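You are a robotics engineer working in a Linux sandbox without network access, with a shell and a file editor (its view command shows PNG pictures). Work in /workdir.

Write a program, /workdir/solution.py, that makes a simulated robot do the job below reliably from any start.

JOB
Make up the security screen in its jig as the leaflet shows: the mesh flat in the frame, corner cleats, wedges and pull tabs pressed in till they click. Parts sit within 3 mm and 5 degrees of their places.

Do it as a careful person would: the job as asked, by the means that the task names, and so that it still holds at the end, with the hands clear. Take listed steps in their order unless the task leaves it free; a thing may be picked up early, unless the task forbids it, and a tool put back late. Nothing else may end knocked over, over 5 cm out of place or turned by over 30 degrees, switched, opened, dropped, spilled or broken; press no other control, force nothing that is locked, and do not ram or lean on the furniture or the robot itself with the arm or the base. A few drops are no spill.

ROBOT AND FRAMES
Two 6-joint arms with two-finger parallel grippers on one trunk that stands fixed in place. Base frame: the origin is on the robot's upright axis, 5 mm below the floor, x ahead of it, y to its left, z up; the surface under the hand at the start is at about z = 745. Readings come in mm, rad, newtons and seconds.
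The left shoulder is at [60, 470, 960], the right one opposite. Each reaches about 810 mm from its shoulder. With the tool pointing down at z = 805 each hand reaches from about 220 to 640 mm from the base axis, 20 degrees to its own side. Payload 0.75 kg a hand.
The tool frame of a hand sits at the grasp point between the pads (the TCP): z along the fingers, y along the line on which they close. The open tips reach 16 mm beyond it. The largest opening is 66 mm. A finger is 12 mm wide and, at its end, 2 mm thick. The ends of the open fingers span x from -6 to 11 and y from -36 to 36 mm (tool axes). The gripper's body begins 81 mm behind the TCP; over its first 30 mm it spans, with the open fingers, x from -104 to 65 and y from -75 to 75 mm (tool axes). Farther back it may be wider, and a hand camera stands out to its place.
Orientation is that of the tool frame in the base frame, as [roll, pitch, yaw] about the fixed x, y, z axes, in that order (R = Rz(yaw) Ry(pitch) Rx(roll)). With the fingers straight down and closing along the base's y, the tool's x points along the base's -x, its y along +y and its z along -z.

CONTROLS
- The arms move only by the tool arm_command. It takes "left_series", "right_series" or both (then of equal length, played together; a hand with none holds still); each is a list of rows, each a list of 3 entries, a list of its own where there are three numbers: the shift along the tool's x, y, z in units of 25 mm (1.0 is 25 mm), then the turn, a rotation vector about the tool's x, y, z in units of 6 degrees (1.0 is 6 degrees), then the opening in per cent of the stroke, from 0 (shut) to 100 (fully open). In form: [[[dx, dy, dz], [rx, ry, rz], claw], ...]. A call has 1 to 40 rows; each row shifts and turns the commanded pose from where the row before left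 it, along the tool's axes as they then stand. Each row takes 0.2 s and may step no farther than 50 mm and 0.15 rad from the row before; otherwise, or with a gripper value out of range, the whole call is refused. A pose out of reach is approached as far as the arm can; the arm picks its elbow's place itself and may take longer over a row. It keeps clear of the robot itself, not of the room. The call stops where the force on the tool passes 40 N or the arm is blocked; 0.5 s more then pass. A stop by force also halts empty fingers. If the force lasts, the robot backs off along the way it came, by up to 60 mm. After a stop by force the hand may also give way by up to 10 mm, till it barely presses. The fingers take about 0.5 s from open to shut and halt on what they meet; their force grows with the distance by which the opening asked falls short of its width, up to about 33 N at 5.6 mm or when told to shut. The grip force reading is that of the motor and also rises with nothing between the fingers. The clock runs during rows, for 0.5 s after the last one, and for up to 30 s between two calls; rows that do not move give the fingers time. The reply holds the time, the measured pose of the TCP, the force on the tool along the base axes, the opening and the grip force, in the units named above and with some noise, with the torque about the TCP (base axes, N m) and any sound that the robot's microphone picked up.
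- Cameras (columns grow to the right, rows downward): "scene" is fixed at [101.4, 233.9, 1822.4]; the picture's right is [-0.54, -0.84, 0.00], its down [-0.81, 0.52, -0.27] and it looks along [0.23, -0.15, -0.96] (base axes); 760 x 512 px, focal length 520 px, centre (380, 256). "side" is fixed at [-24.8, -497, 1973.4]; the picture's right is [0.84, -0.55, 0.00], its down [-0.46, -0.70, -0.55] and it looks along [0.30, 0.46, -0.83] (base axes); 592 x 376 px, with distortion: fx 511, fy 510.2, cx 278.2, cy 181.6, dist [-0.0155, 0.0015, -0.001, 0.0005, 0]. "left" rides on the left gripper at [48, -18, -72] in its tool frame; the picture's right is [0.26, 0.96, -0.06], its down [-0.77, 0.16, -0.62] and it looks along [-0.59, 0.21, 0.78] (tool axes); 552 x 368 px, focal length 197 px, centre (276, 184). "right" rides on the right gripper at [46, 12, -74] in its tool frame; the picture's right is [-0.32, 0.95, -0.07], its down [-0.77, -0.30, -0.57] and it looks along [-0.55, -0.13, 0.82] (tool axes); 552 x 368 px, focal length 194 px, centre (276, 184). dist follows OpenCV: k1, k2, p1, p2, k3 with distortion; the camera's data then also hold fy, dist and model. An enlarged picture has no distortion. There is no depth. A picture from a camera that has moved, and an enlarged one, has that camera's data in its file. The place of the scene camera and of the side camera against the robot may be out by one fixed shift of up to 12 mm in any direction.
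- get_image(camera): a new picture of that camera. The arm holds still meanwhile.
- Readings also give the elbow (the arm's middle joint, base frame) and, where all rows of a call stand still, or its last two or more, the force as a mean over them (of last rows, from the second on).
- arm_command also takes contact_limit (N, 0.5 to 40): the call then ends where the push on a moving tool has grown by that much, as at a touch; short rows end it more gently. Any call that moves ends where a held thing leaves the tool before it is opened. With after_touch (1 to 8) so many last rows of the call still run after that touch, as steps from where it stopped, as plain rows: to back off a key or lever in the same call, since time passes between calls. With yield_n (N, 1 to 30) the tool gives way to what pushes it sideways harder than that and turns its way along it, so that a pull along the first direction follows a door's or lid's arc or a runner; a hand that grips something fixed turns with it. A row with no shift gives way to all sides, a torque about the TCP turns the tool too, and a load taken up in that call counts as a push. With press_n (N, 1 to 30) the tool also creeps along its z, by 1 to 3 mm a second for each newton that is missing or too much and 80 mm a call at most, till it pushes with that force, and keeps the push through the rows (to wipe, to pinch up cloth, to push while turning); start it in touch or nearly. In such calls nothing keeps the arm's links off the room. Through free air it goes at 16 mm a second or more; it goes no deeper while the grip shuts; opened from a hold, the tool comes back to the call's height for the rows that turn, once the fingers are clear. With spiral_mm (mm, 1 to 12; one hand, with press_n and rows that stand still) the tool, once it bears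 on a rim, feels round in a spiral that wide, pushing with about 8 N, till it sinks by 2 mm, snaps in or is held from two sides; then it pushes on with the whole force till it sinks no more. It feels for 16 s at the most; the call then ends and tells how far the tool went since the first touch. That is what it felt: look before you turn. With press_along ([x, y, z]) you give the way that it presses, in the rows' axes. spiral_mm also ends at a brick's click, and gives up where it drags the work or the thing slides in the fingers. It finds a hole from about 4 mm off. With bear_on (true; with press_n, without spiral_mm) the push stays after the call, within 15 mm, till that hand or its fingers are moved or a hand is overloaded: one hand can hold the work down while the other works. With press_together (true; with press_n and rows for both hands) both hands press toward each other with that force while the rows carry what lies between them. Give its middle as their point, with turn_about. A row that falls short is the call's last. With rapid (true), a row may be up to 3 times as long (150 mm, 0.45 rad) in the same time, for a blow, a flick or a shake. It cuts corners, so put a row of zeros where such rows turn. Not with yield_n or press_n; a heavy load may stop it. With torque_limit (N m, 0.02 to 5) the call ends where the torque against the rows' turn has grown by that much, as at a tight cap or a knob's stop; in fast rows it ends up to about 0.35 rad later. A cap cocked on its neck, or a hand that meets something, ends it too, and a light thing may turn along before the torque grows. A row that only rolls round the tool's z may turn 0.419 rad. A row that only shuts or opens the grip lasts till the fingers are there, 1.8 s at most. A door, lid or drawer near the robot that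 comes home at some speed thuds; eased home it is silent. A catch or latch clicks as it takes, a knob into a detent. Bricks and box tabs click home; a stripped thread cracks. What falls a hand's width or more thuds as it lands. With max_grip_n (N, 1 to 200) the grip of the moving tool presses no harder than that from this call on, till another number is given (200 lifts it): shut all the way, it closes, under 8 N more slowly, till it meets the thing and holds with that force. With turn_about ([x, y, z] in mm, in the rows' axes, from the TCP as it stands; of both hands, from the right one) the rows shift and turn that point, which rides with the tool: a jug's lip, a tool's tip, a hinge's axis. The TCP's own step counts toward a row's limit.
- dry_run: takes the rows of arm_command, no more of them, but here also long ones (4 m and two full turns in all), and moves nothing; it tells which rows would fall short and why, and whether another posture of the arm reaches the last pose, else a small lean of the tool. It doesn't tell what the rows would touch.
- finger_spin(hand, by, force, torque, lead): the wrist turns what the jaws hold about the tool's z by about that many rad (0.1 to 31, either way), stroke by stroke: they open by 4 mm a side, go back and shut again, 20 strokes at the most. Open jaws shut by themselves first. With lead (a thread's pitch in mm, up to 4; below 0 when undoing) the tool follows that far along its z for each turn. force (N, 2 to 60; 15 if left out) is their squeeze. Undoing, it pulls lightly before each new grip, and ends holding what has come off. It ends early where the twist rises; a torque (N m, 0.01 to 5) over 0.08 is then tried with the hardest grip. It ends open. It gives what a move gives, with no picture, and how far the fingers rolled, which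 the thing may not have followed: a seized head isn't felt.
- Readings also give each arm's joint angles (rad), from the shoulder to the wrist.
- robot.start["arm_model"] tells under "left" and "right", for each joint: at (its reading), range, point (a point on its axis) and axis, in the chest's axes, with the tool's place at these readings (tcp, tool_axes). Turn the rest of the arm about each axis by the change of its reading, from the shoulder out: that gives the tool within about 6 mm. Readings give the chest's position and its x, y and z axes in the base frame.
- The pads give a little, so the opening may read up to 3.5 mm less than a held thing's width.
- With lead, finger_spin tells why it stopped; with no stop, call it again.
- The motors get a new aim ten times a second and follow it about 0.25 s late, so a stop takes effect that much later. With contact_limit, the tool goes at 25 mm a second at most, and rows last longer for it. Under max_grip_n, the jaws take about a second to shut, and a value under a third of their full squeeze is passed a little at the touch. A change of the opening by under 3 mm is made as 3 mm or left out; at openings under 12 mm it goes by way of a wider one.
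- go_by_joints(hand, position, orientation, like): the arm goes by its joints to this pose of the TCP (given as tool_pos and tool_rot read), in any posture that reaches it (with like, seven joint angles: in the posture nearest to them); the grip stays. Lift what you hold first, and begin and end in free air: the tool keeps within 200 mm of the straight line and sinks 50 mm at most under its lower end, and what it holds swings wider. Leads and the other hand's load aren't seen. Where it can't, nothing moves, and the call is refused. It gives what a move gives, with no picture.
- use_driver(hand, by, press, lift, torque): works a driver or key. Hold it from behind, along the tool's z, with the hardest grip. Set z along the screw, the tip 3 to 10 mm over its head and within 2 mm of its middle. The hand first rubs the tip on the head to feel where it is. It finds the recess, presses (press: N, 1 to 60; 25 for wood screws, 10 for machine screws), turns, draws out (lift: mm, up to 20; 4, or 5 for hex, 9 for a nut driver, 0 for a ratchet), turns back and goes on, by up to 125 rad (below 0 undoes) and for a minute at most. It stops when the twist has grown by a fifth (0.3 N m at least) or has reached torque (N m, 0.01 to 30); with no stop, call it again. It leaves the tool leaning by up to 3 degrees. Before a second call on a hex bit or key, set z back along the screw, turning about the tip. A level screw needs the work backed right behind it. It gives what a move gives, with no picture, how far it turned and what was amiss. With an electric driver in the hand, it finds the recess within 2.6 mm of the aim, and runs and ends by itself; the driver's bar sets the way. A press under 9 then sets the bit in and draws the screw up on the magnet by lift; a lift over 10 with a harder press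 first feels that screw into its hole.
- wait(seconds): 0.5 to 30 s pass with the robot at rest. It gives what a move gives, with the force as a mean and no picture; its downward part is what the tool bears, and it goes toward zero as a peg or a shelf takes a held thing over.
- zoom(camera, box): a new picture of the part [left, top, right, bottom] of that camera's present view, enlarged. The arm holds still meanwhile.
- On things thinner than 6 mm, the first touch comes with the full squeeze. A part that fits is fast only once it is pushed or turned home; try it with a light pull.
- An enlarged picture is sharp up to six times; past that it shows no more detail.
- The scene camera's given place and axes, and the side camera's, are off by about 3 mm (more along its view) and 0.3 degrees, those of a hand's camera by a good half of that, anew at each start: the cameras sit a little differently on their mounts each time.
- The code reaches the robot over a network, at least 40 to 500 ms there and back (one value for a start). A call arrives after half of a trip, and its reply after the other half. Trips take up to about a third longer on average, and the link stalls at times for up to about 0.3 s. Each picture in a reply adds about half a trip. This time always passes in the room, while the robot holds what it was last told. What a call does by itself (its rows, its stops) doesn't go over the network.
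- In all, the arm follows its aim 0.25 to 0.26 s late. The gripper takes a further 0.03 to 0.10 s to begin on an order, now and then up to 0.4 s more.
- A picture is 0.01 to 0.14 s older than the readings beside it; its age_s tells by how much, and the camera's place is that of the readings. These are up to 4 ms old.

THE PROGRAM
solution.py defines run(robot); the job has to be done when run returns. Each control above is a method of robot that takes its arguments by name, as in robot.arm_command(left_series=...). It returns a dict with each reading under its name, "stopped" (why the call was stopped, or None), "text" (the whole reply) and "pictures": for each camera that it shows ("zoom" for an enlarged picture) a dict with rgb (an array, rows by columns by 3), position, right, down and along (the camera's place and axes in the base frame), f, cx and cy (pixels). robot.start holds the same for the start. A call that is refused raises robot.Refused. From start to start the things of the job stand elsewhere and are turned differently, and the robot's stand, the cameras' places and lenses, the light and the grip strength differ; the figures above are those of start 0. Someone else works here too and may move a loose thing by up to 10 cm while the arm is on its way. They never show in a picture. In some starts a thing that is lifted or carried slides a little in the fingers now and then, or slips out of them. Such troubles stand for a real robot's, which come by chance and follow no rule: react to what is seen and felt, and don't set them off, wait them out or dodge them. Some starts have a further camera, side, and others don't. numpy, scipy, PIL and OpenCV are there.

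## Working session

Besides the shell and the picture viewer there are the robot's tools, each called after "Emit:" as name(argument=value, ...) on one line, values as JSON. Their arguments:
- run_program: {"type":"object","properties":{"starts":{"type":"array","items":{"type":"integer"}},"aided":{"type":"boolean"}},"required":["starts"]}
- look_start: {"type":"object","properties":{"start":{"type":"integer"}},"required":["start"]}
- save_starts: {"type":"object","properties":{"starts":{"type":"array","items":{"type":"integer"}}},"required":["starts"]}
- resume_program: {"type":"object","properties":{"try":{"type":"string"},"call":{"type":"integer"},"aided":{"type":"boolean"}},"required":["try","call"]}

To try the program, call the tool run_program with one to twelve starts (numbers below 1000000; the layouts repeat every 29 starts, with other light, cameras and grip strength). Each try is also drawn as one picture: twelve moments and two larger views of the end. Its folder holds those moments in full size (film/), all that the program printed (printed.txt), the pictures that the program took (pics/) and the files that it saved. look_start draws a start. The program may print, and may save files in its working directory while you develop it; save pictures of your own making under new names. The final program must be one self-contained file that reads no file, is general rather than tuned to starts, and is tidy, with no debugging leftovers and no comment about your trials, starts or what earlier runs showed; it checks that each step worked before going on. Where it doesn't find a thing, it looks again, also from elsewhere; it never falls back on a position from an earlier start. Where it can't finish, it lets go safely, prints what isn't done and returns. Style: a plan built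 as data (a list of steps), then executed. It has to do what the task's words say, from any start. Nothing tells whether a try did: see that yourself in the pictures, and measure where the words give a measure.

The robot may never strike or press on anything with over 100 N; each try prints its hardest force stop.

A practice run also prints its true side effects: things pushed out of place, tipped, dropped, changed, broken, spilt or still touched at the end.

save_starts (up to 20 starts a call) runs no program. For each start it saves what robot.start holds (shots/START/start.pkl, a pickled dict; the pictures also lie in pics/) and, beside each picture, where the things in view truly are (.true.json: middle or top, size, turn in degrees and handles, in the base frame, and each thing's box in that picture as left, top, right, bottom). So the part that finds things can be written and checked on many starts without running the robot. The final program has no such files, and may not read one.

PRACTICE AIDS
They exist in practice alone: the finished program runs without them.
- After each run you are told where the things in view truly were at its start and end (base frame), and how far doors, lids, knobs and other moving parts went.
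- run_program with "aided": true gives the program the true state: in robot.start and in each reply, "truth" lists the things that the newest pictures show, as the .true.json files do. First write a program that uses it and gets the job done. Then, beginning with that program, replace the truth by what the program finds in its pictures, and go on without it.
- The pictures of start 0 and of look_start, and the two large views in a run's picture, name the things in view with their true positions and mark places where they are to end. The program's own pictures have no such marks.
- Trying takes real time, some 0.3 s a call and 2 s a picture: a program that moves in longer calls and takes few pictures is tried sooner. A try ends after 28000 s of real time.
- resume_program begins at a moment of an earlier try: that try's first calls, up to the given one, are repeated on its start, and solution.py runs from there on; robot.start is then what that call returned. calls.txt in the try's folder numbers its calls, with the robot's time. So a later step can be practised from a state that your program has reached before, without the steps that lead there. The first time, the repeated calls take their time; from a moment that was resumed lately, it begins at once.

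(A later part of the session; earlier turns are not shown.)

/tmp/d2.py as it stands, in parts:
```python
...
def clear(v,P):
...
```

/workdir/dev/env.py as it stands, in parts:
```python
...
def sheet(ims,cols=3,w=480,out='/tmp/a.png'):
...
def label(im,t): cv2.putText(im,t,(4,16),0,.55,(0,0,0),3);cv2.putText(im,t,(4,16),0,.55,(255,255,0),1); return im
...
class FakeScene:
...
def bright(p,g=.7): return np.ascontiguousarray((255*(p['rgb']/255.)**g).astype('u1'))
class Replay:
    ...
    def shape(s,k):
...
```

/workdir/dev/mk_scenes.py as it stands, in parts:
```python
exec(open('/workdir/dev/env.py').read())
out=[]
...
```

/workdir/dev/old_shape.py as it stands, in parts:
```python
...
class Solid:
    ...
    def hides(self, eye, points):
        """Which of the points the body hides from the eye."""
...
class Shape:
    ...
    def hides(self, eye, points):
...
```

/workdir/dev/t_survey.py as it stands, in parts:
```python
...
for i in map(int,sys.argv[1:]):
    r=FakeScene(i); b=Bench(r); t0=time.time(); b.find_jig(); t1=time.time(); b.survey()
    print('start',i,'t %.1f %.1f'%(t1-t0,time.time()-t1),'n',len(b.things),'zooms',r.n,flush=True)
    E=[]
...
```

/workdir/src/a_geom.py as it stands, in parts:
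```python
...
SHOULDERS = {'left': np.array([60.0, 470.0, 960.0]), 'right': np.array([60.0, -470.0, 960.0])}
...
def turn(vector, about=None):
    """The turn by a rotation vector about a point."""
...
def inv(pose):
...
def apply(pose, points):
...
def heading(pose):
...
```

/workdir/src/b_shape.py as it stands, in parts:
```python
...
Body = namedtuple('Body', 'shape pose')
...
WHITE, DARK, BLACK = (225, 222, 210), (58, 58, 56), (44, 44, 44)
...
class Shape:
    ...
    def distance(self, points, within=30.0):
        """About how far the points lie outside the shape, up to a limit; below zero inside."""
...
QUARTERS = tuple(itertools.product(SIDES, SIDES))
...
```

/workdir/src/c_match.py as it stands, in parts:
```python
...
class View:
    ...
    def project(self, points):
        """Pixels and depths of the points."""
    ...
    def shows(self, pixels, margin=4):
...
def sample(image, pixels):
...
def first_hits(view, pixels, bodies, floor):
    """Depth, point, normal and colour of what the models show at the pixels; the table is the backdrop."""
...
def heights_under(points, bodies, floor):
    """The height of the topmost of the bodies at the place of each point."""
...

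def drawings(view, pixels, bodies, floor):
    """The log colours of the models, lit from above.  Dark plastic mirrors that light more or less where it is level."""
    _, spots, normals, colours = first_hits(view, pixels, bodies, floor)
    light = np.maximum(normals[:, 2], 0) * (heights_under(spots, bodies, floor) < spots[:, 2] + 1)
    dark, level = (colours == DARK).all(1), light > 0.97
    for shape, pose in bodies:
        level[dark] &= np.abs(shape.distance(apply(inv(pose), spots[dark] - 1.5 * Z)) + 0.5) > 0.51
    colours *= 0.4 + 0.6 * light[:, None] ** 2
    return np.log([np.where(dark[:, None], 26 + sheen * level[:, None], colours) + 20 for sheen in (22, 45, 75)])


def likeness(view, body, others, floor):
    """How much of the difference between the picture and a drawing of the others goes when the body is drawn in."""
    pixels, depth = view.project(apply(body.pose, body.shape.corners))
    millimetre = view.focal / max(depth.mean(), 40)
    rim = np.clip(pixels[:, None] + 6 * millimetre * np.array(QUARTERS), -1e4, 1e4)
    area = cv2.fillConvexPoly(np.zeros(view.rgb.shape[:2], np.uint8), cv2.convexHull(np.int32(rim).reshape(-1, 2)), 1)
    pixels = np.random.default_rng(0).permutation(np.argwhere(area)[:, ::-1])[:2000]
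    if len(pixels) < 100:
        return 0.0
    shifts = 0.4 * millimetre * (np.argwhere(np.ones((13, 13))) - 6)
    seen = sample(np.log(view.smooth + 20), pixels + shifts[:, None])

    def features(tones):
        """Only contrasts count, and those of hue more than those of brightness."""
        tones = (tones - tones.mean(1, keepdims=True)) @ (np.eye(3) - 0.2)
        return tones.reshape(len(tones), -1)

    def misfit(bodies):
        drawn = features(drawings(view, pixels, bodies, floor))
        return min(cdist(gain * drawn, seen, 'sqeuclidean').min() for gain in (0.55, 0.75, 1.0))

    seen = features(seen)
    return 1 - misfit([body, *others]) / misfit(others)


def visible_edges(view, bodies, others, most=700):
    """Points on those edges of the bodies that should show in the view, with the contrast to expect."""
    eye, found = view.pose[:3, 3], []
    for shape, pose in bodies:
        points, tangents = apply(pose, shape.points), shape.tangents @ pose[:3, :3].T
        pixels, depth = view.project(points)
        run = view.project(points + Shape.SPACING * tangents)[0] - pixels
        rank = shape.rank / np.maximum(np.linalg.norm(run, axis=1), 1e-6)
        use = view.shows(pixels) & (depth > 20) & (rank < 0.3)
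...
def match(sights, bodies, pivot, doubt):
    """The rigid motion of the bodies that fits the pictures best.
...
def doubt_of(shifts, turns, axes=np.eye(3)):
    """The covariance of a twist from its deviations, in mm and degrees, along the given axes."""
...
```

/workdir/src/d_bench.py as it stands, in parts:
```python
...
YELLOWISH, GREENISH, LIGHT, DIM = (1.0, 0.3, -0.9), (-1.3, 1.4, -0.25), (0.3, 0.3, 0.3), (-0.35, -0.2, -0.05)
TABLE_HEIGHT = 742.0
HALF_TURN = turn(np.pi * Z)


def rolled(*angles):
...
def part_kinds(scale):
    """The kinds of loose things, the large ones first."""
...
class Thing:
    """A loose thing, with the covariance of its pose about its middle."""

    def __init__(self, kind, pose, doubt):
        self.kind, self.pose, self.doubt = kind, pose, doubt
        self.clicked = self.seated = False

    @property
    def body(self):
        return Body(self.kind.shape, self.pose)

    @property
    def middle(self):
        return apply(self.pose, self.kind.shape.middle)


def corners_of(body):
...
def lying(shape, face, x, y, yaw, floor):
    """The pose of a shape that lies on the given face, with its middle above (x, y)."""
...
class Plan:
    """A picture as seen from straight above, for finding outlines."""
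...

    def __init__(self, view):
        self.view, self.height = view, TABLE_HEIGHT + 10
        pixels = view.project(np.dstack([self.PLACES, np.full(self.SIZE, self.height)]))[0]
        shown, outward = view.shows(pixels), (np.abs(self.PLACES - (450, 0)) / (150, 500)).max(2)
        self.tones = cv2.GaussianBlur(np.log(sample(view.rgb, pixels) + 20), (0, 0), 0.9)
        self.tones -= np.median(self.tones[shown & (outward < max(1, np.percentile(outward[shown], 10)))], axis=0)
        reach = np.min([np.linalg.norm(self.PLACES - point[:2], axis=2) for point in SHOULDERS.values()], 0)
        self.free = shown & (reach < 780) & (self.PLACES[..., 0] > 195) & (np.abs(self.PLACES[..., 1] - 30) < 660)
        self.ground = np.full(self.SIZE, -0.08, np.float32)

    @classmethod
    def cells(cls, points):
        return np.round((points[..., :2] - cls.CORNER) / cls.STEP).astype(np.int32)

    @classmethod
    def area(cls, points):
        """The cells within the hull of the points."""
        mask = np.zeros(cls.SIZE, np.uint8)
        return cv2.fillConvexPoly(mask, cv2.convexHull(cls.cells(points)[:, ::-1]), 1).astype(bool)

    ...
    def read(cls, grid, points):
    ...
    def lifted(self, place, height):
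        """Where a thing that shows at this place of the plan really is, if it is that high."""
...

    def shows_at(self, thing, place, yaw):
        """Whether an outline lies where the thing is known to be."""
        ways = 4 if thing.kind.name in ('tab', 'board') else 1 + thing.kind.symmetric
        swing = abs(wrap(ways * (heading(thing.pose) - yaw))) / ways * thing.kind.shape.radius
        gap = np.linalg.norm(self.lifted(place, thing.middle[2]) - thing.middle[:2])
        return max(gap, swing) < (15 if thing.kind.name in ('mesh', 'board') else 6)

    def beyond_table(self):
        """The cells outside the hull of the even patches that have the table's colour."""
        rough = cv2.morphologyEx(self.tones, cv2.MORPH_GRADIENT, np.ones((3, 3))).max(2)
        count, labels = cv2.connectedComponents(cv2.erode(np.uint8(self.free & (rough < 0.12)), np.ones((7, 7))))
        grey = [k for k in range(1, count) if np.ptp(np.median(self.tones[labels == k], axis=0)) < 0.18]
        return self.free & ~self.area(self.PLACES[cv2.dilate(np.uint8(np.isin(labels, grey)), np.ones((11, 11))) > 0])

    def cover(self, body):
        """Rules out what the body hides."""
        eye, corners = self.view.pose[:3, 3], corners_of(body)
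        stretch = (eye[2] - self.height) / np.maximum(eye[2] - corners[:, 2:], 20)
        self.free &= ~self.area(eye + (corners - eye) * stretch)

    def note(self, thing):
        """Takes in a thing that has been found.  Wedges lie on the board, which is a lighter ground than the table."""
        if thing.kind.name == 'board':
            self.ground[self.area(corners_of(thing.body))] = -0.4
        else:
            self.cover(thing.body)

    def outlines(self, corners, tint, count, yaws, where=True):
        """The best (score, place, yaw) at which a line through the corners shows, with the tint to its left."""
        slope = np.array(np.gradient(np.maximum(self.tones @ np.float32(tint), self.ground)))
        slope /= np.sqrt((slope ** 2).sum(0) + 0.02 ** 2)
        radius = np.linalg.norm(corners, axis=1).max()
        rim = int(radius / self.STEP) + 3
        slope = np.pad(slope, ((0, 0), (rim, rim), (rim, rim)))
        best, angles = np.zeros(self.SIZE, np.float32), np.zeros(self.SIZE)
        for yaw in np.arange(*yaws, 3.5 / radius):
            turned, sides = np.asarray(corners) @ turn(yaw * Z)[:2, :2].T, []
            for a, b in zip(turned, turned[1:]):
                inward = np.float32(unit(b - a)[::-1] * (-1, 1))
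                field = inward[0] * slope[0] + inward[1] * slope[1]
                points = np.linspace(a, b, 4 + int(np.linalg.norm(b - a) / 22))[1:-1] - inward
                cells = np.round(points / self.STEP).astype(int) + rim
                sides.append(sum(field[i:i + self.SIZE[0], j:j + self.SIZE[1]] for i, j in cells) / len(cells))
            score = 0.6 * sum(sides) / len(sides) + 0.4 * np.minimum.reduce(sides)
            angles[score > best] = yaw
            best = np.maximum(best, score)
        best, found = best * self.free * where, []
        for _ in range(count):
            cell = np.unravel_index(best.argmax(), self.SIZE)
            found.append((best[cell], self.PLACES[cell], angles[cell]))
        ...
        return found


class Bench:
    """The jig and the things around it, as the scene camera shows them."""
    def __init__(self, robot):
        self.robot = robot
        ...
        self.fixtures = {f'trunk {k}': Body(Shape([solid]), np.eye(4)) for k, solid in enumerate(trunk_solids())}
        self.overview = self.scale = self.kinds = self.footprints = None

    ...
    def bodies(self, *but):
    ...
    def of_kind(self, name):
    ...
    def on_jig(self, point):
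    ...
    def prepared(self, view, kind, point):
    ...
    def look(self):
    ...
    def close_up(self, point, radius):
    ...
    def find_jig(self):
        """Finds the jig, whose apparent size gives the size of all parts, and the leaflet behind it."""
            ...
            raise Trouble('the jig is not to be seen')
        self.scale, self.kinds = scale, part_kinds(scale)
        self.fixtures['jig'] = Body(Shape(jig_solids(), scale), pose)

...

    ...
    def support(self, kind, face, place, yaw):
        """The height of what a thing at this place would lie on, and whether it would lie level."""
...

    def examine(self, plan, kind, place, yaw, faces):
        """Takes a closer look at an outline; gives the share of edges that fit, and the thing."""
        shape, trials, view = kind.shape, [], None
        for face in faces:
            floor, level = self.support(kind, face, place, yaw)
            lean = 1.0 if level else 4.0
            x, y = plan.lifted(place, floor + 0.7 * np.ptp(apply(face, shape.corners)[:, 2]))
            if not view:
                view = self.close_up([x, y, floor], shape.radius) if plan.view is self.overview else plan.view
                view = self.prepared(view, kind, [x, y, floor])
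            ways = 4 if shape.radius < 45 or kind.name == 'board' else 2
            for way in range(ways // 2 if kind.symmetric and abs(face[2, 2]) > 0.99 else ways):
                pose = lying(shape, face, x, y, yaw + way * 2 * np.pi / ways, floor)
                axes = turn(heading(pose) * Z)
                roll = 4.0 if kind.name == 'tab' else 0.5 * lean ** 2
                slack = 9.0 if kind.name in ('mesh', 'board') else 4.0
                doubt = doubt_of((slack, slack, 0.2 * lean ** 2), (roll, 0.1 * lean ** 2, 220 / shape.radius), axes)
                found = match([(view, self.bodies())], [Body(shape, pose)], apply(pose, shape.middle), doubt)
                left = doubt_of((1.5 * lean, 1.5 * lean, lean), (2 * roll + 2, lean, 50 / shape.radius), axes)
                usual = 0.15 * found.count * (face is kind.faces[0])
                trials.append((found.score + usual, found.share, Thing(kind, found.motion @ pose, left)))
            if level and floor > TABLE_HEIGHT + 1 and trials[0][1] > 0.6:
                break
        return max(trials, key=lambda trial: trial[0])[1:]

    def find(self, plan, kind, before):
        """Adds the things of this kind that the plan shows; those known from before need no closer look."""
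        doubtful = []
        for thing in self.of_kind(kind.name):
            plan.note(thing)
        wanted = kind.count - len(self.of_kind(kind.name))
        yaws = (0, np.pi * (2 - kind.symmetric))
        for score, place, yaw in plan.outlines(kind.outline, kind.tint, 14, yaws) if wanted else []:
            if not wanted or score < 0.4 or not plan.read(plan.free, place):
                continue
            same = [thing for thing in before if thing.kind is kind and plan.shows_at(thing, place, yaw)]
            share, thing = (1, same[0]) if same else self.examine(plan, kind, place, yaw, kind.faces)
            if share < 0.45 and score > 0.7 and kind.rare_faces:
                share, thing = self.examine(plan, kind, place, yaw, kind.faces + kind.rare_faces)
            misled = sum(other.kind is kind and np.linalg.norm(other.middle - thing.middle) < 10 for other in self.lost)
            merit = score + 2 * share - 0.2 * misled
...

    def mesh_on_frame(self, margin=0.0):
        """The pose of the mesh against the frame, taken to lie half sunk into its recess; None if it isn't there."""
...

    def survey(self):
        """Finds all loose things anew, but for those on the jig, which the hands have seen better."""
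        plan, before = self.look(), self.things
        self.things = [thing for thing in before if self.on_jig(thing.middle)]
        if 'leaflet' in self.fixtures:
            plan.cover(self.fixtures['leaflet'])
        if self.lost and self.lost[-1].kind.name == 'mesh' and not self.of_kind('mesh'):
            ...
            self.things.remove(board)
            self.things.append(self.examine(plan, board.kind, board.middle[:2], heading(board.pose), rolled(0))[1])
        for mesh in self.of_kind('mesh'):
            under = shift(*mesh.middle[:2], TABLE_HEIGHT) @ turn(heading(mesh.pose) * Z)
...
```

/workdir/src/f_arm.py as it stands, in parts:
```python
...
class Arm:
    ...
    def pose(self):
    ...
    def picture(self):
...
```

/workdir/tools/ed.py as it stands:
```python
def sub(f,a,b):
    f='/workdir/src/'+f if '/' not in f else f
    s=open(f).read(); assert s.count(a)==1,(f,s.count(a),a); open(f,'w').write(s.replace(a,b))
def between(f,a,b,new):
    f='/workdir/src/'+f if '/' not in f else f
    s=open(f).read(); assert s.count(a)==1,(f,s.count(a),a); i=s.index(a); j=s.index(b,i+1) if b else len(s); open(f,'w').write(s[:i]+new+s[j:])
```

View /tmp/a.png

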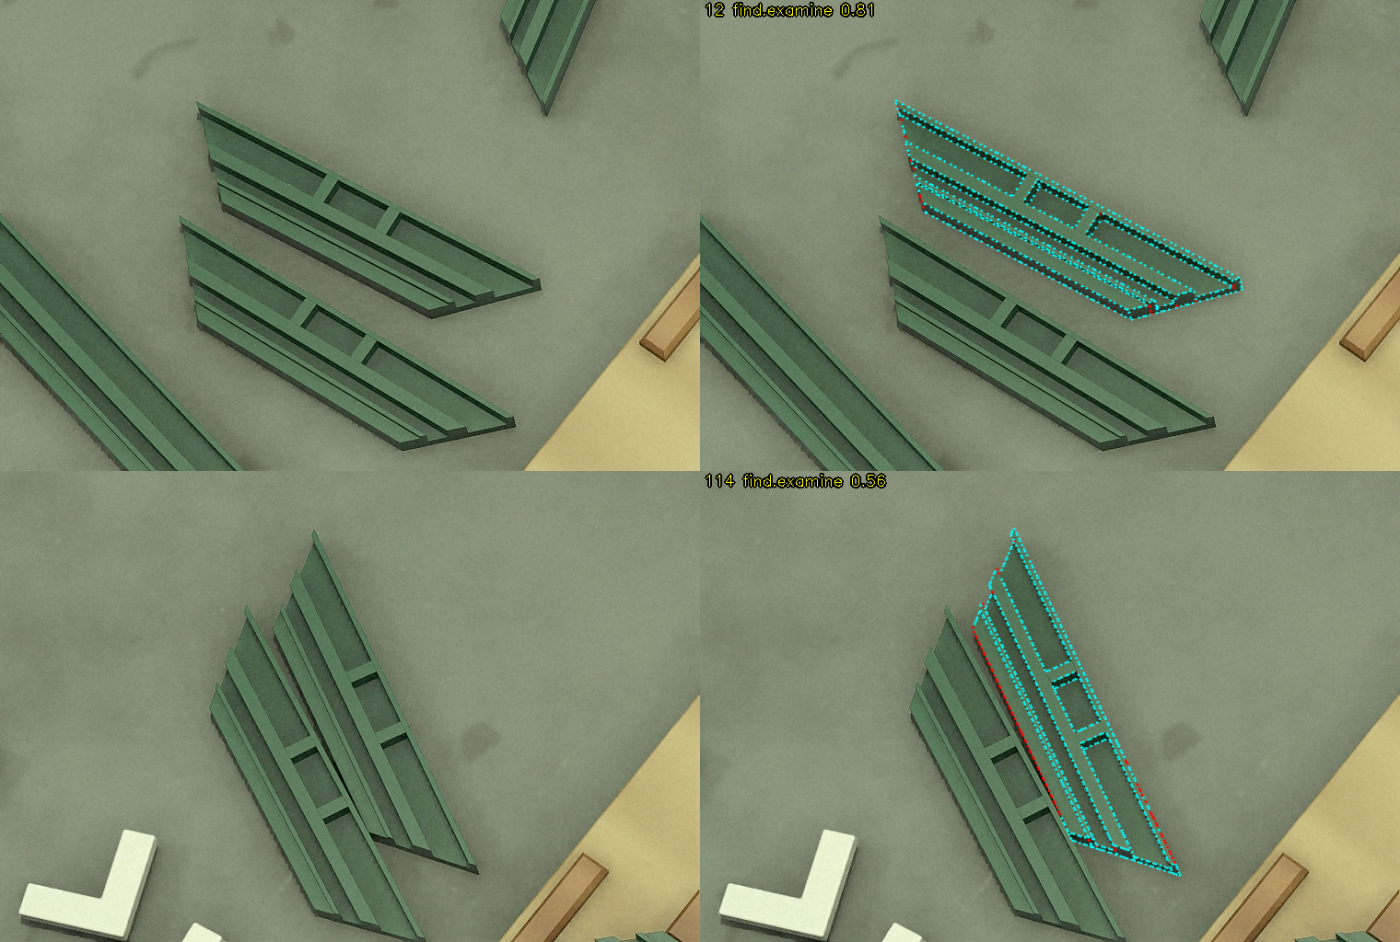

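```bash
cd /workdir && cat > /tmp/e.py <<'E'
exec(open('/workdir/tools/ed.py').read())
between('c_match.py','def likeness(','def visible_edges(','''def likeness(view, body, others, floor, cast):
    """How much of the difference between the picture and a drawing of the others goes when the body is drawn in.

    cast is the log colour in which the camera sees the grey table.
    """
    def features(tones):
        tones = (tones - tones.mean((1, 2), keepdims=True)) @ (np.eye(3) - 0.17)
        return tones.reshape(len(tones), -1)

    def misfit(bodies):
        drawn = features(drawings(view, pixels, bodies, floor))
        return min(cdist(gain * drawn, seen, 'sqeuclidean').min() for gain in (0.55, 0.75, 1.0))

    corners, depth = view.project(apply(body.pose, body.shape.corners))
    millimetre = view.focal / max(depth.mean(), 40)
    rim = np.clip(corners[:, None] + 6 * millimetre * np.array(QUARTERS), -1e4, 1e4)
    area = cv2.fillConvexPoly(np.zeros(view.rgb.shape[:2], np.uint8), cv2.convexHull(np.int32(rim).reshape(-1, 2)), 1)
    pixels = np.random.default_rng(0).permutation(np.argwhere(area)[:, ::-1])[:2000]
    if len(pixels) < 100:
        return 0.0
    shifts = 0.4 * millimetre * (np.argwhere(np.ones((13, 13))) - 6)
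    seen = features(sample(np.log(view.smooth + 20), pixels + shifts[:, None]) - cast)
    return 1 - misfit([body, *others]) / misfit(others)


''')
between('d_bench.py','''    def __init__(self, kind, pose, doubt):''','''    @property
    def body''','''    def __init__(self, kind, pose, doubt, merit=SURE):
        self.kind, self.pose, self.doubt, self.merit = kind, pose, doubt, merit
        self.clicked = self.seated = False

''')
sub('d_bench.py','''"""A loose thing, with the covariance of its pose about its middle."""''','''"""A loose thing, with the covariance of its pose about its middle and how well its model fitted the picture."""''')
sub('d_bench.py','TABLE_HEIGHT = 742.0\n','TABLE_HEIGHT = 742.0\nSURE, LIKELY = 1.1, 0.85\n')
between('d_bench.py','''    def __init__(self, view):
        self.view, self.height''','''    @classmethod
    def cells''','''    def __init__(self, view):
        self.view, self.height = view, TABLE_HEIGHT + 10
        pixels = view.project(np.dstack([self.PLACES, np.full(self.SIZE, self.height)]))[0]
        tones = cv2.GaussianBlur(np.log(sample(view.rgb, pixels) + 20), (0, 0), 0.9)
        reach = np.min([np.linalg.norm(self.PLACES - point[:2], axis=2) for point in SHOULDERS.values()], 0)
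        self.free = view.shows(pixels) & (reach < 780) & (np.abs(self.PLACES - (600, 30)) < (405, 660)).all(2)
        self.even = self.free & (cv2.morphologyEx(tones, cv2.MORPH_GRADIENT, np.ones((3, 3))).max(2) < 0.12)
        self.cast = np.median(tones[self.even], axis=0) if self.even.any() else np.zeros(3, np.float32)
        self.tones, self.ground = tones - self.cast, np.full(self.SIZE, -0.08, np.float32)
        self.changed = np.zeros(self.SIZE, bool)

''')
between('d_bench.py','''    def beyond_table(self):''','''        slope = np.array(np.gradient''','''    def beyond_table(self):
        """The cells outside the hull of the even patches that have the table's colour."""
        count, labels = cv2.connectedComponents(cv2.erode(np.uint8(self.even), np.ones((7, 7))))
        grey = [k for k in range(1, count) if np.ptp(np.median(self.tones[labels == k], axis=0)) < 0.18]
        return self.free & ~self.area(self.PLACES[cv2.dilate(np.uint8(np.isin(labels, grey)), np.ones((11, 11))) > 0])

    def compare(self, earlier):
        """Marks the cells around which things look otherwise than in an earlier plan."""
        change = self.tones - earlier.tones
        change = np.abs(change - cv2.blur(change, (61, 61))).mean(2) > 0.08
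        self.changed = cv2.blur(np.float32(change), (11, 11)) > 0.1

    def cover(self, body, but=False):
        """Rules out what the body hides."""
        eye, corners = self.view.pose[:3, 3], corners_of(body)
        stretch = (eye[2] - self.height) / np.maximum(eye[2] - corners[:, 2:], 20)
        self.free &= ~self.area(eye + (corners - eye) * stretch) | but

    def note(self, thing):
        """Takes in a known thing.  Wedges lie on the board, and a dropped part may lie on those that are seated."""
        if thing.kind.name == 'board':
            self.ground[self.area(corners_of(thing.body))] = -0.4
        elif thing.merit >= SURE or thing.seated:
            self.cover(thing.body, self.changed & thing.seated)

    def outlines(self, corners, tint, count, yaws, where=True, rims=False):
        """The best (score, place, yaw) at which a line through the corners shows, with the tint to its left.

        With rims, the tint may also be in the line alone.
        """
''')
sub('d_bench.py','''                points = np.linspace(a, b, 4 +''','''                if rims:
                    field = np.maximum(field, -0.8 * np.roll(field, -np.round(1.6 * inward).astype(int), (0, 1)))
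                points = np.linspace(a, b, 4 +''')
sub('d_bench.py','best, found = best * self.free * where, []','best, found = (best + 0.2 * self.changed) * self.free * where, []')
sub('d_bench.py','self.overview = self.scale = self.kinds = self.footprints = None','self.overview = self.earlier = self.beyond_table = self.scale = self.kinds = self.footprints = None')
sub('d_bench.py','''        self.scale, self.kinds = scale, part_kinds(scale)''','''        self.scale, self.kinds, self.beyond_table = scale, part_kinds(scale), plan.beyond_table()''')
sub('d_bench.py','''        """Takes a closer look at an outline; gives the share of edges that fit, and the thing."""''','''        """Takes a closer look at an outline; gives the thing in the pose that fits best."""''')
between('d_bench.py','''                usual = 0.15 * found.count''','''    def mesh_on_frame''','''                like = likeness(sight, Body(shape, found.motion @ pose), self.bodies(), TABLE_HEIGHT, plan.cast)
                rank = like + found.share / 2 + 0.02 * (face is kind.faces[0])
                trials.append((rank, Thing(kind, found.motion @ pose, left, like + found.share)))
            if level and floor > TABLE_HEIGHT + 1 and trials[0][1].merit > SURE:
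                break
        return max(trials, key=lambda trial: trial[0])[1]

    def find(self, plan, kind, before):
        """Adds the things of this kind that the plan shows; those well known from before need no closer look."""
        def wanted(place):
            known = self.of_kind(kind.name)
            taken = any(Plan.read(Plan.area(corners_of(thing.body)), place) for thing in known if not thing.seated)
            return len(known) < kind.count and plan.read(plan.free, place) and not taken

        def misled(thing):
            return sum(other.kind is kind and np.linalg.norm(other.middle - thing.middle) < 10 for other in self.lost)

        if len(self.of_kind(kind.name)) >= kind.count:
            return
        plan.free &= ~self.beyond_table
        for thing in self.things:
            plan.note(thing)
        doubtful, yaws = [], (0, np.pi * (2 - kind.symmetric))
        for score, place, yaw in plan.outlines(kind.outline, kind.tint, 14, yaws, rims=kind.count > 1):
            if score > 0.4 and wanted(place):
                same = [thing for thing in before if thing.kind is kind and plan.shows_at(thing, place, yaw)]
                thing = same[0] if same and same[0].merit >= SURE else self.examine(plan, kind, place, yaw, kind.faces)
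                if thing.merit < SURE and score > 0.7 and kind.rare_faces:
                    thing = self.examine(plan, kind, place, yaw, kind.faces + kind.rare_faces)
                if thing.merit >= SURE + 0.1 * misled(thing):
                    self.things.append(thing)
                    plan.note(thing)
                elif thing.merit > LIKELY - 0.1 * self.vain_searches[kind.name]:
                    doubtful.append((thing.merit + score - 0.1 * misled(thing), place, thing))
        for _, place, thing in sorted(doubtful, key=lambda row: -row[0]):
            if wanted(place):
                self.things.append(thing)

''')
sub('d_bench.py','''        plan, before = self.look(), self.things
''','''        plan, before = self.look(), self.things
        self.earlier = self.earlier or plan
        plan.compare(self.earlier)
''')
sub('d_bench.py',"heading(board.pose), rolled(0))[1])","heading(board.pose), rolled(0)))")
sub('d_bench.py','''                view = self.close_up([x, y, floor], shape.radius) if plan.view is self.overview else plan.view
                view = self.prepared(view, kind, [x, y, floor])''','''                sight = self.close_up([x, y, floor], shape.radius) if plan.view is self.overview else plan.view
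                view = self.prepared(sight, kind, [x, y, floor])''')
sub('d_bench.py',"shape, trials, view = kind.shape, [], None","shape, trials, sight, view = kind.shape, [], None, None")
sub('/workdir/dev/t_survey.py',"'zooms',r.n,flush=True)","'zooms',r.n,' '.join('%s%d'%(''.join(w[0] for w in t.kind.name.split()),100*t.merit) for t in b.things),flush=True)")
E
python3 /tmp/e.py; (python3 dev/t_survey.py 0 1 3 4 5 7 > /tmp/s1 2>&1 & python3 dev/t_survey.py 8 9 10 11 12 14 > /tmp/s2 2>&1; wait); cat /tmp/s1 /tmp/s2
```

```text
start 0 t 2.7 31.5 n 15 zooms 44 m105 lb149 lb161 sb151 sb123 lw111 lw107 sw143 sw125 c166 c156 c160 c153 t129 t131
   BAD long wedge [356.0, -231.0, 761.0] [ 2.66 -2.24 -8.31] 0 0 0
   BAD long wedge [398.0, -228.0, 761.0] [ 2.73 -1.26 -8.3 ] 0 0 0
   BAD short wedge [314.0, -235.0, 761.0] [ 2.64 -2.7  -8.31] 0 0 0
start 1 t 2.5 16.5 n 15 zooms 32 m94 lb157 lb149 sb139 sb130 lw132 lw130 sw148 sw145 c166 c163 c156 c167 t126 t118
   BAD long wedge [466.0, -270.0, 757.0] [ 2.42 -1.03 -8.54] 0 0 0
   BAD long wedge [428.0, -281.0, 757.0] [ 1.66 -0.5  -8.51] 0 0 0
   BAD short wedge [390.0, -291.0, 757.0] [ 1.24 -1.84 -8.5 ] 0 0 0
start 3 t 2.6 18.4 n 15 zooms 22 m115 lb162 lb173 sb159 sb152 lw116 lw114 sw143 sw112 c156 c165 c155 c152 t147 t140
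   BAD long wedge [373.0, -280.0, 765.0] [ 2.6  -3.21 -8.29] 0 0 0
   BAD long wedge [333.0, -272.0, 765.0] [ 2.94 -2.81 -8.29] 0 0 0
   BAD short wedge [294.0, -263.0, 765.0] [ 2.34 -3.01 -8.3 ] 0 0 0
start 4 t 2.6 18.1 n 15 zooms 32 m97 lb161 lb167 sb153 sb165 lw121 lw120 sw134 sw118 c161 c150 c158 c157 t154 t139
   BAD long wedge [448.0, -315.0, 753.0] [ 4.02 -0.25 -8.28] 1 0 0
   BAD long wedge [410.0, -295.0, 753.0] [ 3.2  -0.68 -8.28] 0 0 0
   BAD short wedge [328.0, -285.0, 753.0] [ 2.78 -1.09 -8.27] 0 0 0
start 5 t 2.5 26.3 n 14 zooms 49 m86 lb127 lb126 lw150 lw145 sw146 sw159 c143 c154 c143 c137 t130 t132 b137
   BAD mesh [586.0, -474.0, 766.0] [-381.5   535.17    0.08] -57 0 0
start 7 t 2.4 16.1 n 15 zooms 31 m98 lb166 lb165 sb166 sb151 lw117 lw124 sw125 sw129 c152 c161 c154 c157 t136 t123
   BAD long wedge [497.0, -350.0, 758.0] [ 2.98 -1.12 -9.44] 0 0 0
   BAD long wedge [452.0, -348.0, 758.0] [ 2.86 -1.18 -9.45] 0 0 0
start 8 t 2.6 42.0 n 15 zooms 60 m87 lb163 lb138 sb99 sb98 lw111 lw119 sw110 sw134 c157 c163 c166 c160 t123 t94
   BAD long wedge [525.0, -280.0, 753.0] [ 1.09 -0.22 -9.3 ] 0 0 0
   BAD long wedge [481.0, -282.0, 753.0] [ 0.73  0.42 -9.3 ] 0 0 0
start 9 t 2.4 20.0 n 15 zooms 33 m86 lb170 lb172 sb169 sb167 lw160 lw113 sw125 sw133 c153 c159 c159 c161 t147 t120
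   BAD long wedge [450.0, -239.0, 754.0] [  5.48   3.45 -10.3 ] 1 0 0
   BAD short wedge [315.0, -251.0, 754.0] [  4.9    2.47 -10.34] 1 0 0
   BAD short wedge [360.0, -247.0, 754.0] [  5.03   2.78 -10.32] 1 0 0
start 10 t 2.6 24.9 n 14 zooms 43 lb132 lb136 sb141 sb98 lw136 lw117 sw156 sw139 c161 c145 c161 c165 t151 t128
   BAD long wedge [431.0, -454.0, 760.0] [-3.06 -0.05 -8.5 ] 0 0 0
   BAD long wedge [473.0, -448.0, 760.0] [-3.06  0.05 -8.49] 0 0 0
start 11 t 2.5 46.0 n 15 zooms 54 m86 lb151 lb145 sb159 sb157 lw101 lw87 sw115 sw91 c158 c163 c157 c162 t141 t118
   BAD long wedge [421.0, -258.0, 752.0] [ 2.93  0.83 -9.29] 0 0 0
   BAD long wedge [464.0, -252.0, 752.0] [ 3.1   0.81 -9.29] 0 0 0
   BAD short wedge [379.0, -264.0, 752.0] [ 2.06  0.   -9.29] 0 0 0
   BAD short wedge [379.0, -264.0, 752.0] [239.99  10.18  18.64] -14 7 0
start 12 t 2.3 25.2 n 16 zooms 45 m101 lb132 lb151 sb144 sb152 lw160 lw137 sw156 sw132 c167 c170 c159 c163 t133 t105 b128
start 14 t 2.2 14.9 n 15 zooms 20 m131 lb154 lb145 sb142 sb132 lw152 lw130 sw129 sw144 c149 c149 c144 c149 t118 t114
   BAD long wedge [320.0, -416.0, 752.0] [ 0.01  0.   -9.94] 0 0 0
   BAD short wedge [279.0, -394.0, 752.0] [ 0.66  0.02 -9.95] 0 0 0
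```

```bash
cd /workdir && cat > /tmp/e.py <<'E'
exec(open('/workdir/tools/ed.py').read())
between('d_bench.py','    def shows_at(','    def beyond_table(','')
between('d_bench.py','    def examine(','    def mesh_on_frame','''    def examine(self, plan, kind, place, yaw, faces):
        """Takes a closer look at an outline; gives the thing in the pose that fits best."""
        shape, trials, sight, view = kind.shape, [], None, None
        for face in faces:
            floor, level = self.support(kind, face, place, yaw)
            lean = 1.0 if level else 4.0
            x, y = plan.lifted(place, floor + 0.7 * np.ptp(apply(face, shape.corners)[:, 2]))
            if not view:
                sight = self.close_up([x, y, floor], shape.radius) if plan.view is self.overview else plan.view
                view = self.prepared(sight, kind, [x, y, floor])
            ways = 4 if shape.radius < 45 or kind.name == 'board' else 2
            for way in range(ways // 2 if kind.symmetric and abs(face[2, 2]) > 0.99 else ways):
                pose = lying(shape, face, x, y, yaw + way * 2 * np.pi / ways, floor)
                axes = turn(heading(pose) * Z)
                roll = 4.0 if kind.name == 'tab' else 0.5 * lean ** 2
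                slack = 9.0 if kind.name in UNDRAWN else 4.0
                doubt = doubt_of((slack, slack, 0.2 * lean ** 2), (roll, 0.1 * lean ** 2, 220 / shape.radius), axes)
                found = match([(view, self.bodies())], [Body(shape, pose)], apply(pose, shape.middle), doubt)
                doubt = doubt_of((1.5 * lean, 1.5 * lean, lean), (2 * roll + 2, lean, 50 / shape.radius), axes)
                thing = Thing(kind, found.motion @ pose, doubt)
                like = UNDRAWN.get(kind.name) or likeness(sight, thing.body, self.bodies(), TABLE_HEIGHT, plan.cast)
                thing.merit = like + found.share
                trials.append((like + found.share / 2 + 0.02 * (face is kind.faces[0]), thing))
            if level and floor > TABLE_HEIGHT + 1 and trials[0][1].merit > SURE:
                break
        return max(trials, key=lambda trial: trial[0])[1]

    def find(self, plan, kind, where=True):
        """Adds the missing things of this kind that the plan shows."""
        def missing():
            return len(self.of_kind(kind.name)) < kind.count

        def add(thing):
            self.things.append(thing)
            plan.note(thing)

        if not missing():
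            return
        plan.free &= ~self.beyond_table
        for thing in self.things:
            plan.note(thing)
        doubtful, yaws = [], (0, np.pi * (2 - kind.symmetric))
        for score, place, yaw in plan.outlines(kind.outline, kind.tint, 12, yaws, where, kind.name not in UNDRAWN):
            if score > 0.4 and missing() and plan.read(plan.free, place):
                thing = self.examine(plan, kind, place, yaw, kind.faces)
                if thing.merit < LIKELY and score > 0.7 and kind.rare_faces:
                    thing = self.examine(plan, kind, place, yaw, kind.faces + kind.rare_faces)
                thing.merit += min(score, 1) - 0.8
                misled = sum(other.kind is kind and np.linalg.norm(other.middle - thing.middle) < 10 for other in self.lost)
                if thing.merit - 0.1 * misled >= SURE:
                    add(thing)
                elif thing.merit > LIKELY - 0.1 * self.vain_searches[kind.name]:
                    doubtful.append((thing.merit - 0.1 * misled, place, thing))
        for _, place, thing in sorted(doubtful, key=lambda row: -row[0]):
            if missing() and plan.read(plan.free, place):
                add(thing)

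''')
between('d_bench.py','    def survey(self):','        for mesh in self.of_kind','''    def survey(self, wanted, anew):
        """Looks for the wanted kind, and for other things where something has changed since the last look anew.

        Things on the jig are left as they are known, as the hands have seen them better.
        """
        def holds_good(thing):
            moved = plan.changed[Plan.area(corners_of(thing.body))].mean() > 0.1
            return self.on_jig(thing.middle) or not moved and (thing.merit >= SURE or thing.kind.name != wanted)

        plan = self.look()
        plan.compare(self.earlier or plan)
        self.things = list(filter(holds_good, self.things))
        boards = set(self.of_kind('board'))
        if 'leaflet' in self.fixtures:
            plan.cover(self.fixtures['leaflet'])
        if wanted == 'mesh' and not self.of_kind('mesh'):
            pose = self.mesh_on_frame()
            self.things += [Thing(self.kinds['mesh'], pose, doubt_of(2, 1))] * (pose is not None)
        for kind in self.kinds.values():
            self.find(plan, kind, kind.name == wanted or not self.earlier or plan.changed)
        for board in set(self.of_kind('board')) - boards:
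            self.things.remove(board)
            self.things.append(self.examine(plan, board.kind, board.middle[:2], heading(board.pose), rolled(0)))
        if anew or not self.earlier:
            self.earlier = plan
''')
sub('d_bench.py','SURE, LIKELY = 1.1, 0.85\n',"SURE, LIKELY = 1.1, 0.85\nUNDRAWN = {'board': 1.0, 'mesh': 0.5}  # These don't look like their drawings, so their likeness is taken for granted.\n")
sub('/workdir/dev/t_survey.py',"b.survey()","b.survey('long bar',True)")
E
python3 /tmp/e.py; (python3 dev/t_survey.py 0 1 3 4 5 7 > /tmp/s1 2>&1 & python3 dev/t_survey.py 8 9 10 11 12 14 > /tmp/s2 2>&1; wait); cat /tmp/s1 /tmp/s2
```

```text
start 0 t 2.8 11.4 n 16 zooms 18 m116 lb167 lb179 sb169 sb139 lw134 lw141 sw154 sw135 c185 c175 c179 c172 t141 t142 b167
start 1 t 2.4 10.4 n 16 zooms 18 m114 lb174 lb165 sb157 sb146 lw172 lw170 sw164 sw179 c184 c181 c173 c183 t139 t130 b177
start 3 t 2.3 11.8 n 16 zooms 19 m127 lb181 lb191 sb178 sb170 lw149 lw150 sw158 sw117 c173 c183 c173 c169 t162 t155 b166
start 4 t 2.3 12.8 n 16 zooms 29 m107 lb180 lb184 sb171 sb182 lw160 lw158 sw144 sw133 c179 c167 c175 c165 t171 t154 b168
start 5 t 2.4 21.9 n 14 zooms 41 m105 lb144 lb142 lw161 lw154 sw160 sw173 c162 c173 c161 c155 t145 t144 b166
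start 7 t 2.4 13.2 n 16 zooms 18 m112 lb182 lb181 sb183 sb168 lw162 lw163 sw138 sw141 c168 c177 c166 c169 t150 t126 b161
start 8 t 2.6 26.9 n 16 zooms 44 m106 lb179 lb152 sb111 sb109 lw154 lw152 sw123 sw139 c175 c181 c183 c177 t125 t98 b164
start 9 t 2.4 12.9 n 16 zooms 29 m105 lb188 lb190 sb188 sb185 lw177 lw142 sw124 sw138 c167 c171 c170 c165 t162 t129 b156
start 10 t 2.3 11.9 n 16 zooms 18 m112 lb150 lb153 sb159 sb114 lw174 lw164 sw165 sw146 c179 c164 c179 c182 t167 t142 b170
start 11 t 2.7 25.5 n 15 zooms 39 m102 lb170 lb164 sb177 sb175 lw139 lw131 sw122 c176 c181 c175 c180 t155 t131 b169
start 12 t 2.6 12.9 n 16 zooms 18 m129 lb150 lb168 sb161 sb169 lw174 lw150 sw167 sw138 c186 c189 c178 c180 t146 t112 b168
start 14 t 2.7 14.6 n 16 zooms 19 m135 lb172 lb162 sb159 sb147 lw168 lw156 sw141 sw147 c166 c165 c159 c161 t132 t125 b165
```

```bash
cd /workdir && sed -i "s/'mesh': 0.5}/'mesh': 0.62}/" src/d_bench.py && cat > dev/t_exam.py <<'E'
exec(open('/workdir/dev/env.py').read())
_l=likeness; REC=[]
def likeness(v,b,o,f,c): r=_l(v,b,o,f,c); REC.append((v,b,o,r,c)); return r
ims=[]; _e=Bench.examine
for a in sys.argv[1:]:
    i,name,cnt=a.split(':'); r=FakeScene(int(i)); b=Bench(r); b.find_jig(); k=[0]
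    def ex(s,plan,kind,*a):
        REC.clear(); t=_e(s,plan,kind,*a)
        if kind.name==name and k[0]<int(cnt):
            k[0]+=1; v,bd,o,like,c=[x for x in REC if x[1].pose is t.pose][0]; print(i,name,t.middle.round(),'like %.2f share %.2f'%(like,t.merit-like),c)
            cc=v.project(apply(bd.pose,bd.shape.middle+(bd.shape.high-bd.shape.middle)*(.5,0,0)))[0].astype(int); px=np.argwhere(np.ones((200,300)))[:,::-1]+cc-(150,100)
            d=np.exp(drawings(v,px,[bd,*o],TABLE_HEIGHT)[-1])-20
            for im in ((sample(v.rgb,px[None])[0]+20)/np.exp(c)*140-20,d): ims.append(label(bright({'rgb':im.reshape(200,300,3).clip(0,255)}),'%s %.2f'%(i,like)))
        return t
    Bench.examine=ex; b.kinds={n:v for n,v in b.kinds.items() if list(b.kinds).index(n)<=list(b.kinds).index(name)}; b.survey(name,True)
sheet(ims,4,300)
E
python3 dev/t_exam.py "5:short bar:2" "8:short bar:2" "11:short wedge:4"
```

```text
5 short bar [569. 140. 749.] like -0.09 share 0.65 [4.88 4.92 4.72]Traceback (most recent call last):
  File "/workdir/dev/t_exam.py", line 15, in <module>
    Bench.examine=ex; b.kinds={n:v for n,v in b.kinds.items() if list(b.kinds).index(n)<=list(b.kinds).index(name)}; b.survey(name,True)
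                                                                                                                     ~~~~~~~~^^^^^^^^^^^
  File "/workdir/src/d_bench.py", line 358, in survey
    self.find(plan, kind, kind.name == wanted or not self.earlier or plan.changed)
    ~~~~~~~~~^^^^^^^^^^^^^^^^^^^^^^^^^^^^^^^^^^^^^^^^^^^^^^^^^^^^^^^^^^^^^^^^^^^^^
  File "/workdir/src/d_bench.py", line 315, in find
    thing = self.examine(plan, kind, place, yaw, kind.faces)
  File "/workdir/dev/t_exam.py", line 13, in ex
    for im in ((sample(v.rgb,px[None])[0]+20)/np.exp(c)*140-20,d): ims.append(label(bright({'rgb':im.reshape(200,300,3).clip(0,255)}),'%s %.2f'%(i,like)))
                ~~~~~~^^^^^^^^^^^^^^^^
  File "/workdir/src/c_match.py", line 47, in sample
    return cv2.remap(image, pixels[..., 0], pixels[..., 1], cv2.INTER_LINEAR, borderMode=cv2.BORDER_REPLICATE)
           ~~~~~~~~~^^^^^^^^^^^^^^^^^^^^^^^^^^^^^^^^^^^^^^^^^^^^^^^^^^^^^^^^^^^^^^^^^^^^^^^^^^^^^^^^^^^^^^^^^^
cv2.error: OpenCV(4.12.0) /io/opencv/modules/imgproc/src/imgwarp.cpp:1713: error: (-215:Assertion failed) dst.cols < SHRT_MAX && dst.rows < SHRT_MAX && src.cols < SHRT_MAX && src.rows < SHRT_MAX in function 'remap'
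```

View /tmp/a.png

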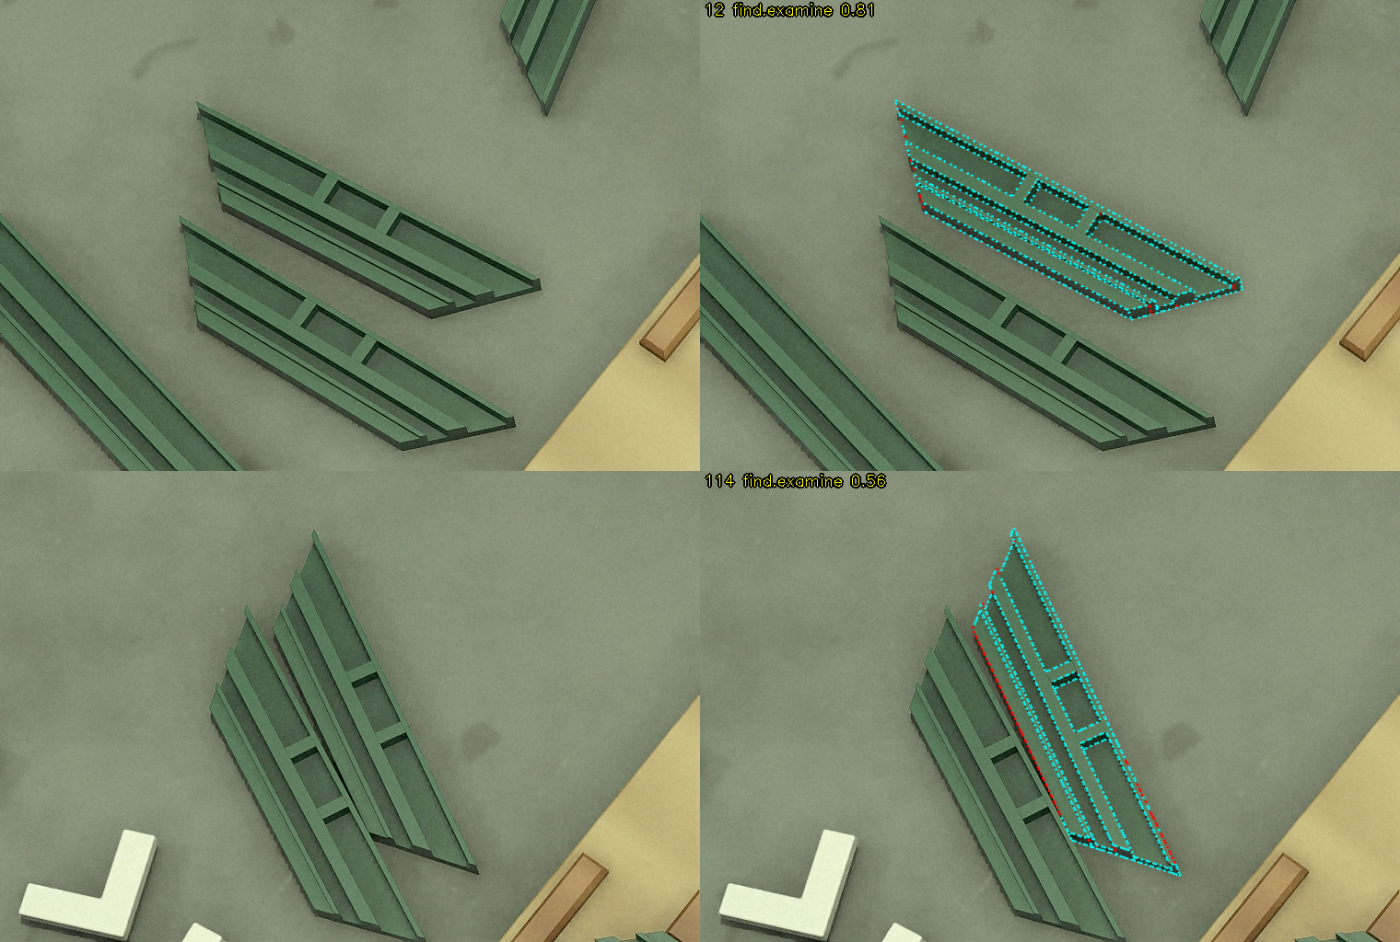

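```bash
cd /workdir && cat > /tmp/e.py <<'E'
exec(open('/workdir/tools/ed.py').read())
between('c_match.py','def drawings(','def likeness(','''def drawings(view, pixels, bodies, floor):
    """The log colours of the models, lit from above.  Dark parts mirror that light more or less where they are level."""
    _, spots, normals, colours = first_hits(view, pixels, bodies, floor)
    light = np.maximum(normals[:, 2], 0) * (heights_under(spots, bodies, floor) < spots[:, 2] + 1)
    dark, rounded = colours.max(1) < 100, (colours == DARK).all(1)
    shiny = dark & (light > 0.97)
    for shape, pose in bodies:
        shiny[rounded] &= np.abs(shape.distance(apply(inv(pose), spots[rounded] - 1.5 * Z)) + 0.5) > 0.51
    colours *= (0.4 + np.where(dark, 0.3, 0.6) * light ** 2)[:, None]
    return np.log([colours + sheen * shiny[:, None] + 20 for sheen in (5, 30, 60, 90)])


''')
sub('/workdir/dev/t_exam.py',"sample(v.rgb,px[None])[0]","sample(v.rgb,px.reshape(200,300,2))")
sub('/workdir/dev/t_exam.py',"TABLE_HEIGHT)[-1]","TABLE_HEIGHT)[-2]")
E
python3 /tmp/e.py; python3 dev/t_exam.py "5:short bar:2" "8:short bar:2" "11:short wedge:4"
```

```text
5 short bar [569. 140. 749.] like 0.63 share 0.65 [4.88 4.92 4.72]
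5 short bar [630. 197. 749.] like 0.31 share 0.50 [4.88 4.92 4.72]
8 short bar [498. 295. 749.] like 0.72 share 0.68 [5.02 5.   4.89]
8 short bar [391. 338. 749.] like 0.75 share 0.67 [5.02 5.   4.89]
11 short wedge [ 372. -267.  759.] like 0.48 share 0.75 [4.9  4.84 4.66]
11 short wedge [ 827. -468.  749.] like -0.13 share 0.28 [4.9  4.84 4.66]
11 short wedge [ 262. -191.  750.] like 0.07 share 0.37 [4.9  4.84 4.66]
11 short wedge [809. 508. 750.] like 0.12 share 0.21 [4.9  4.84 4.66]
```

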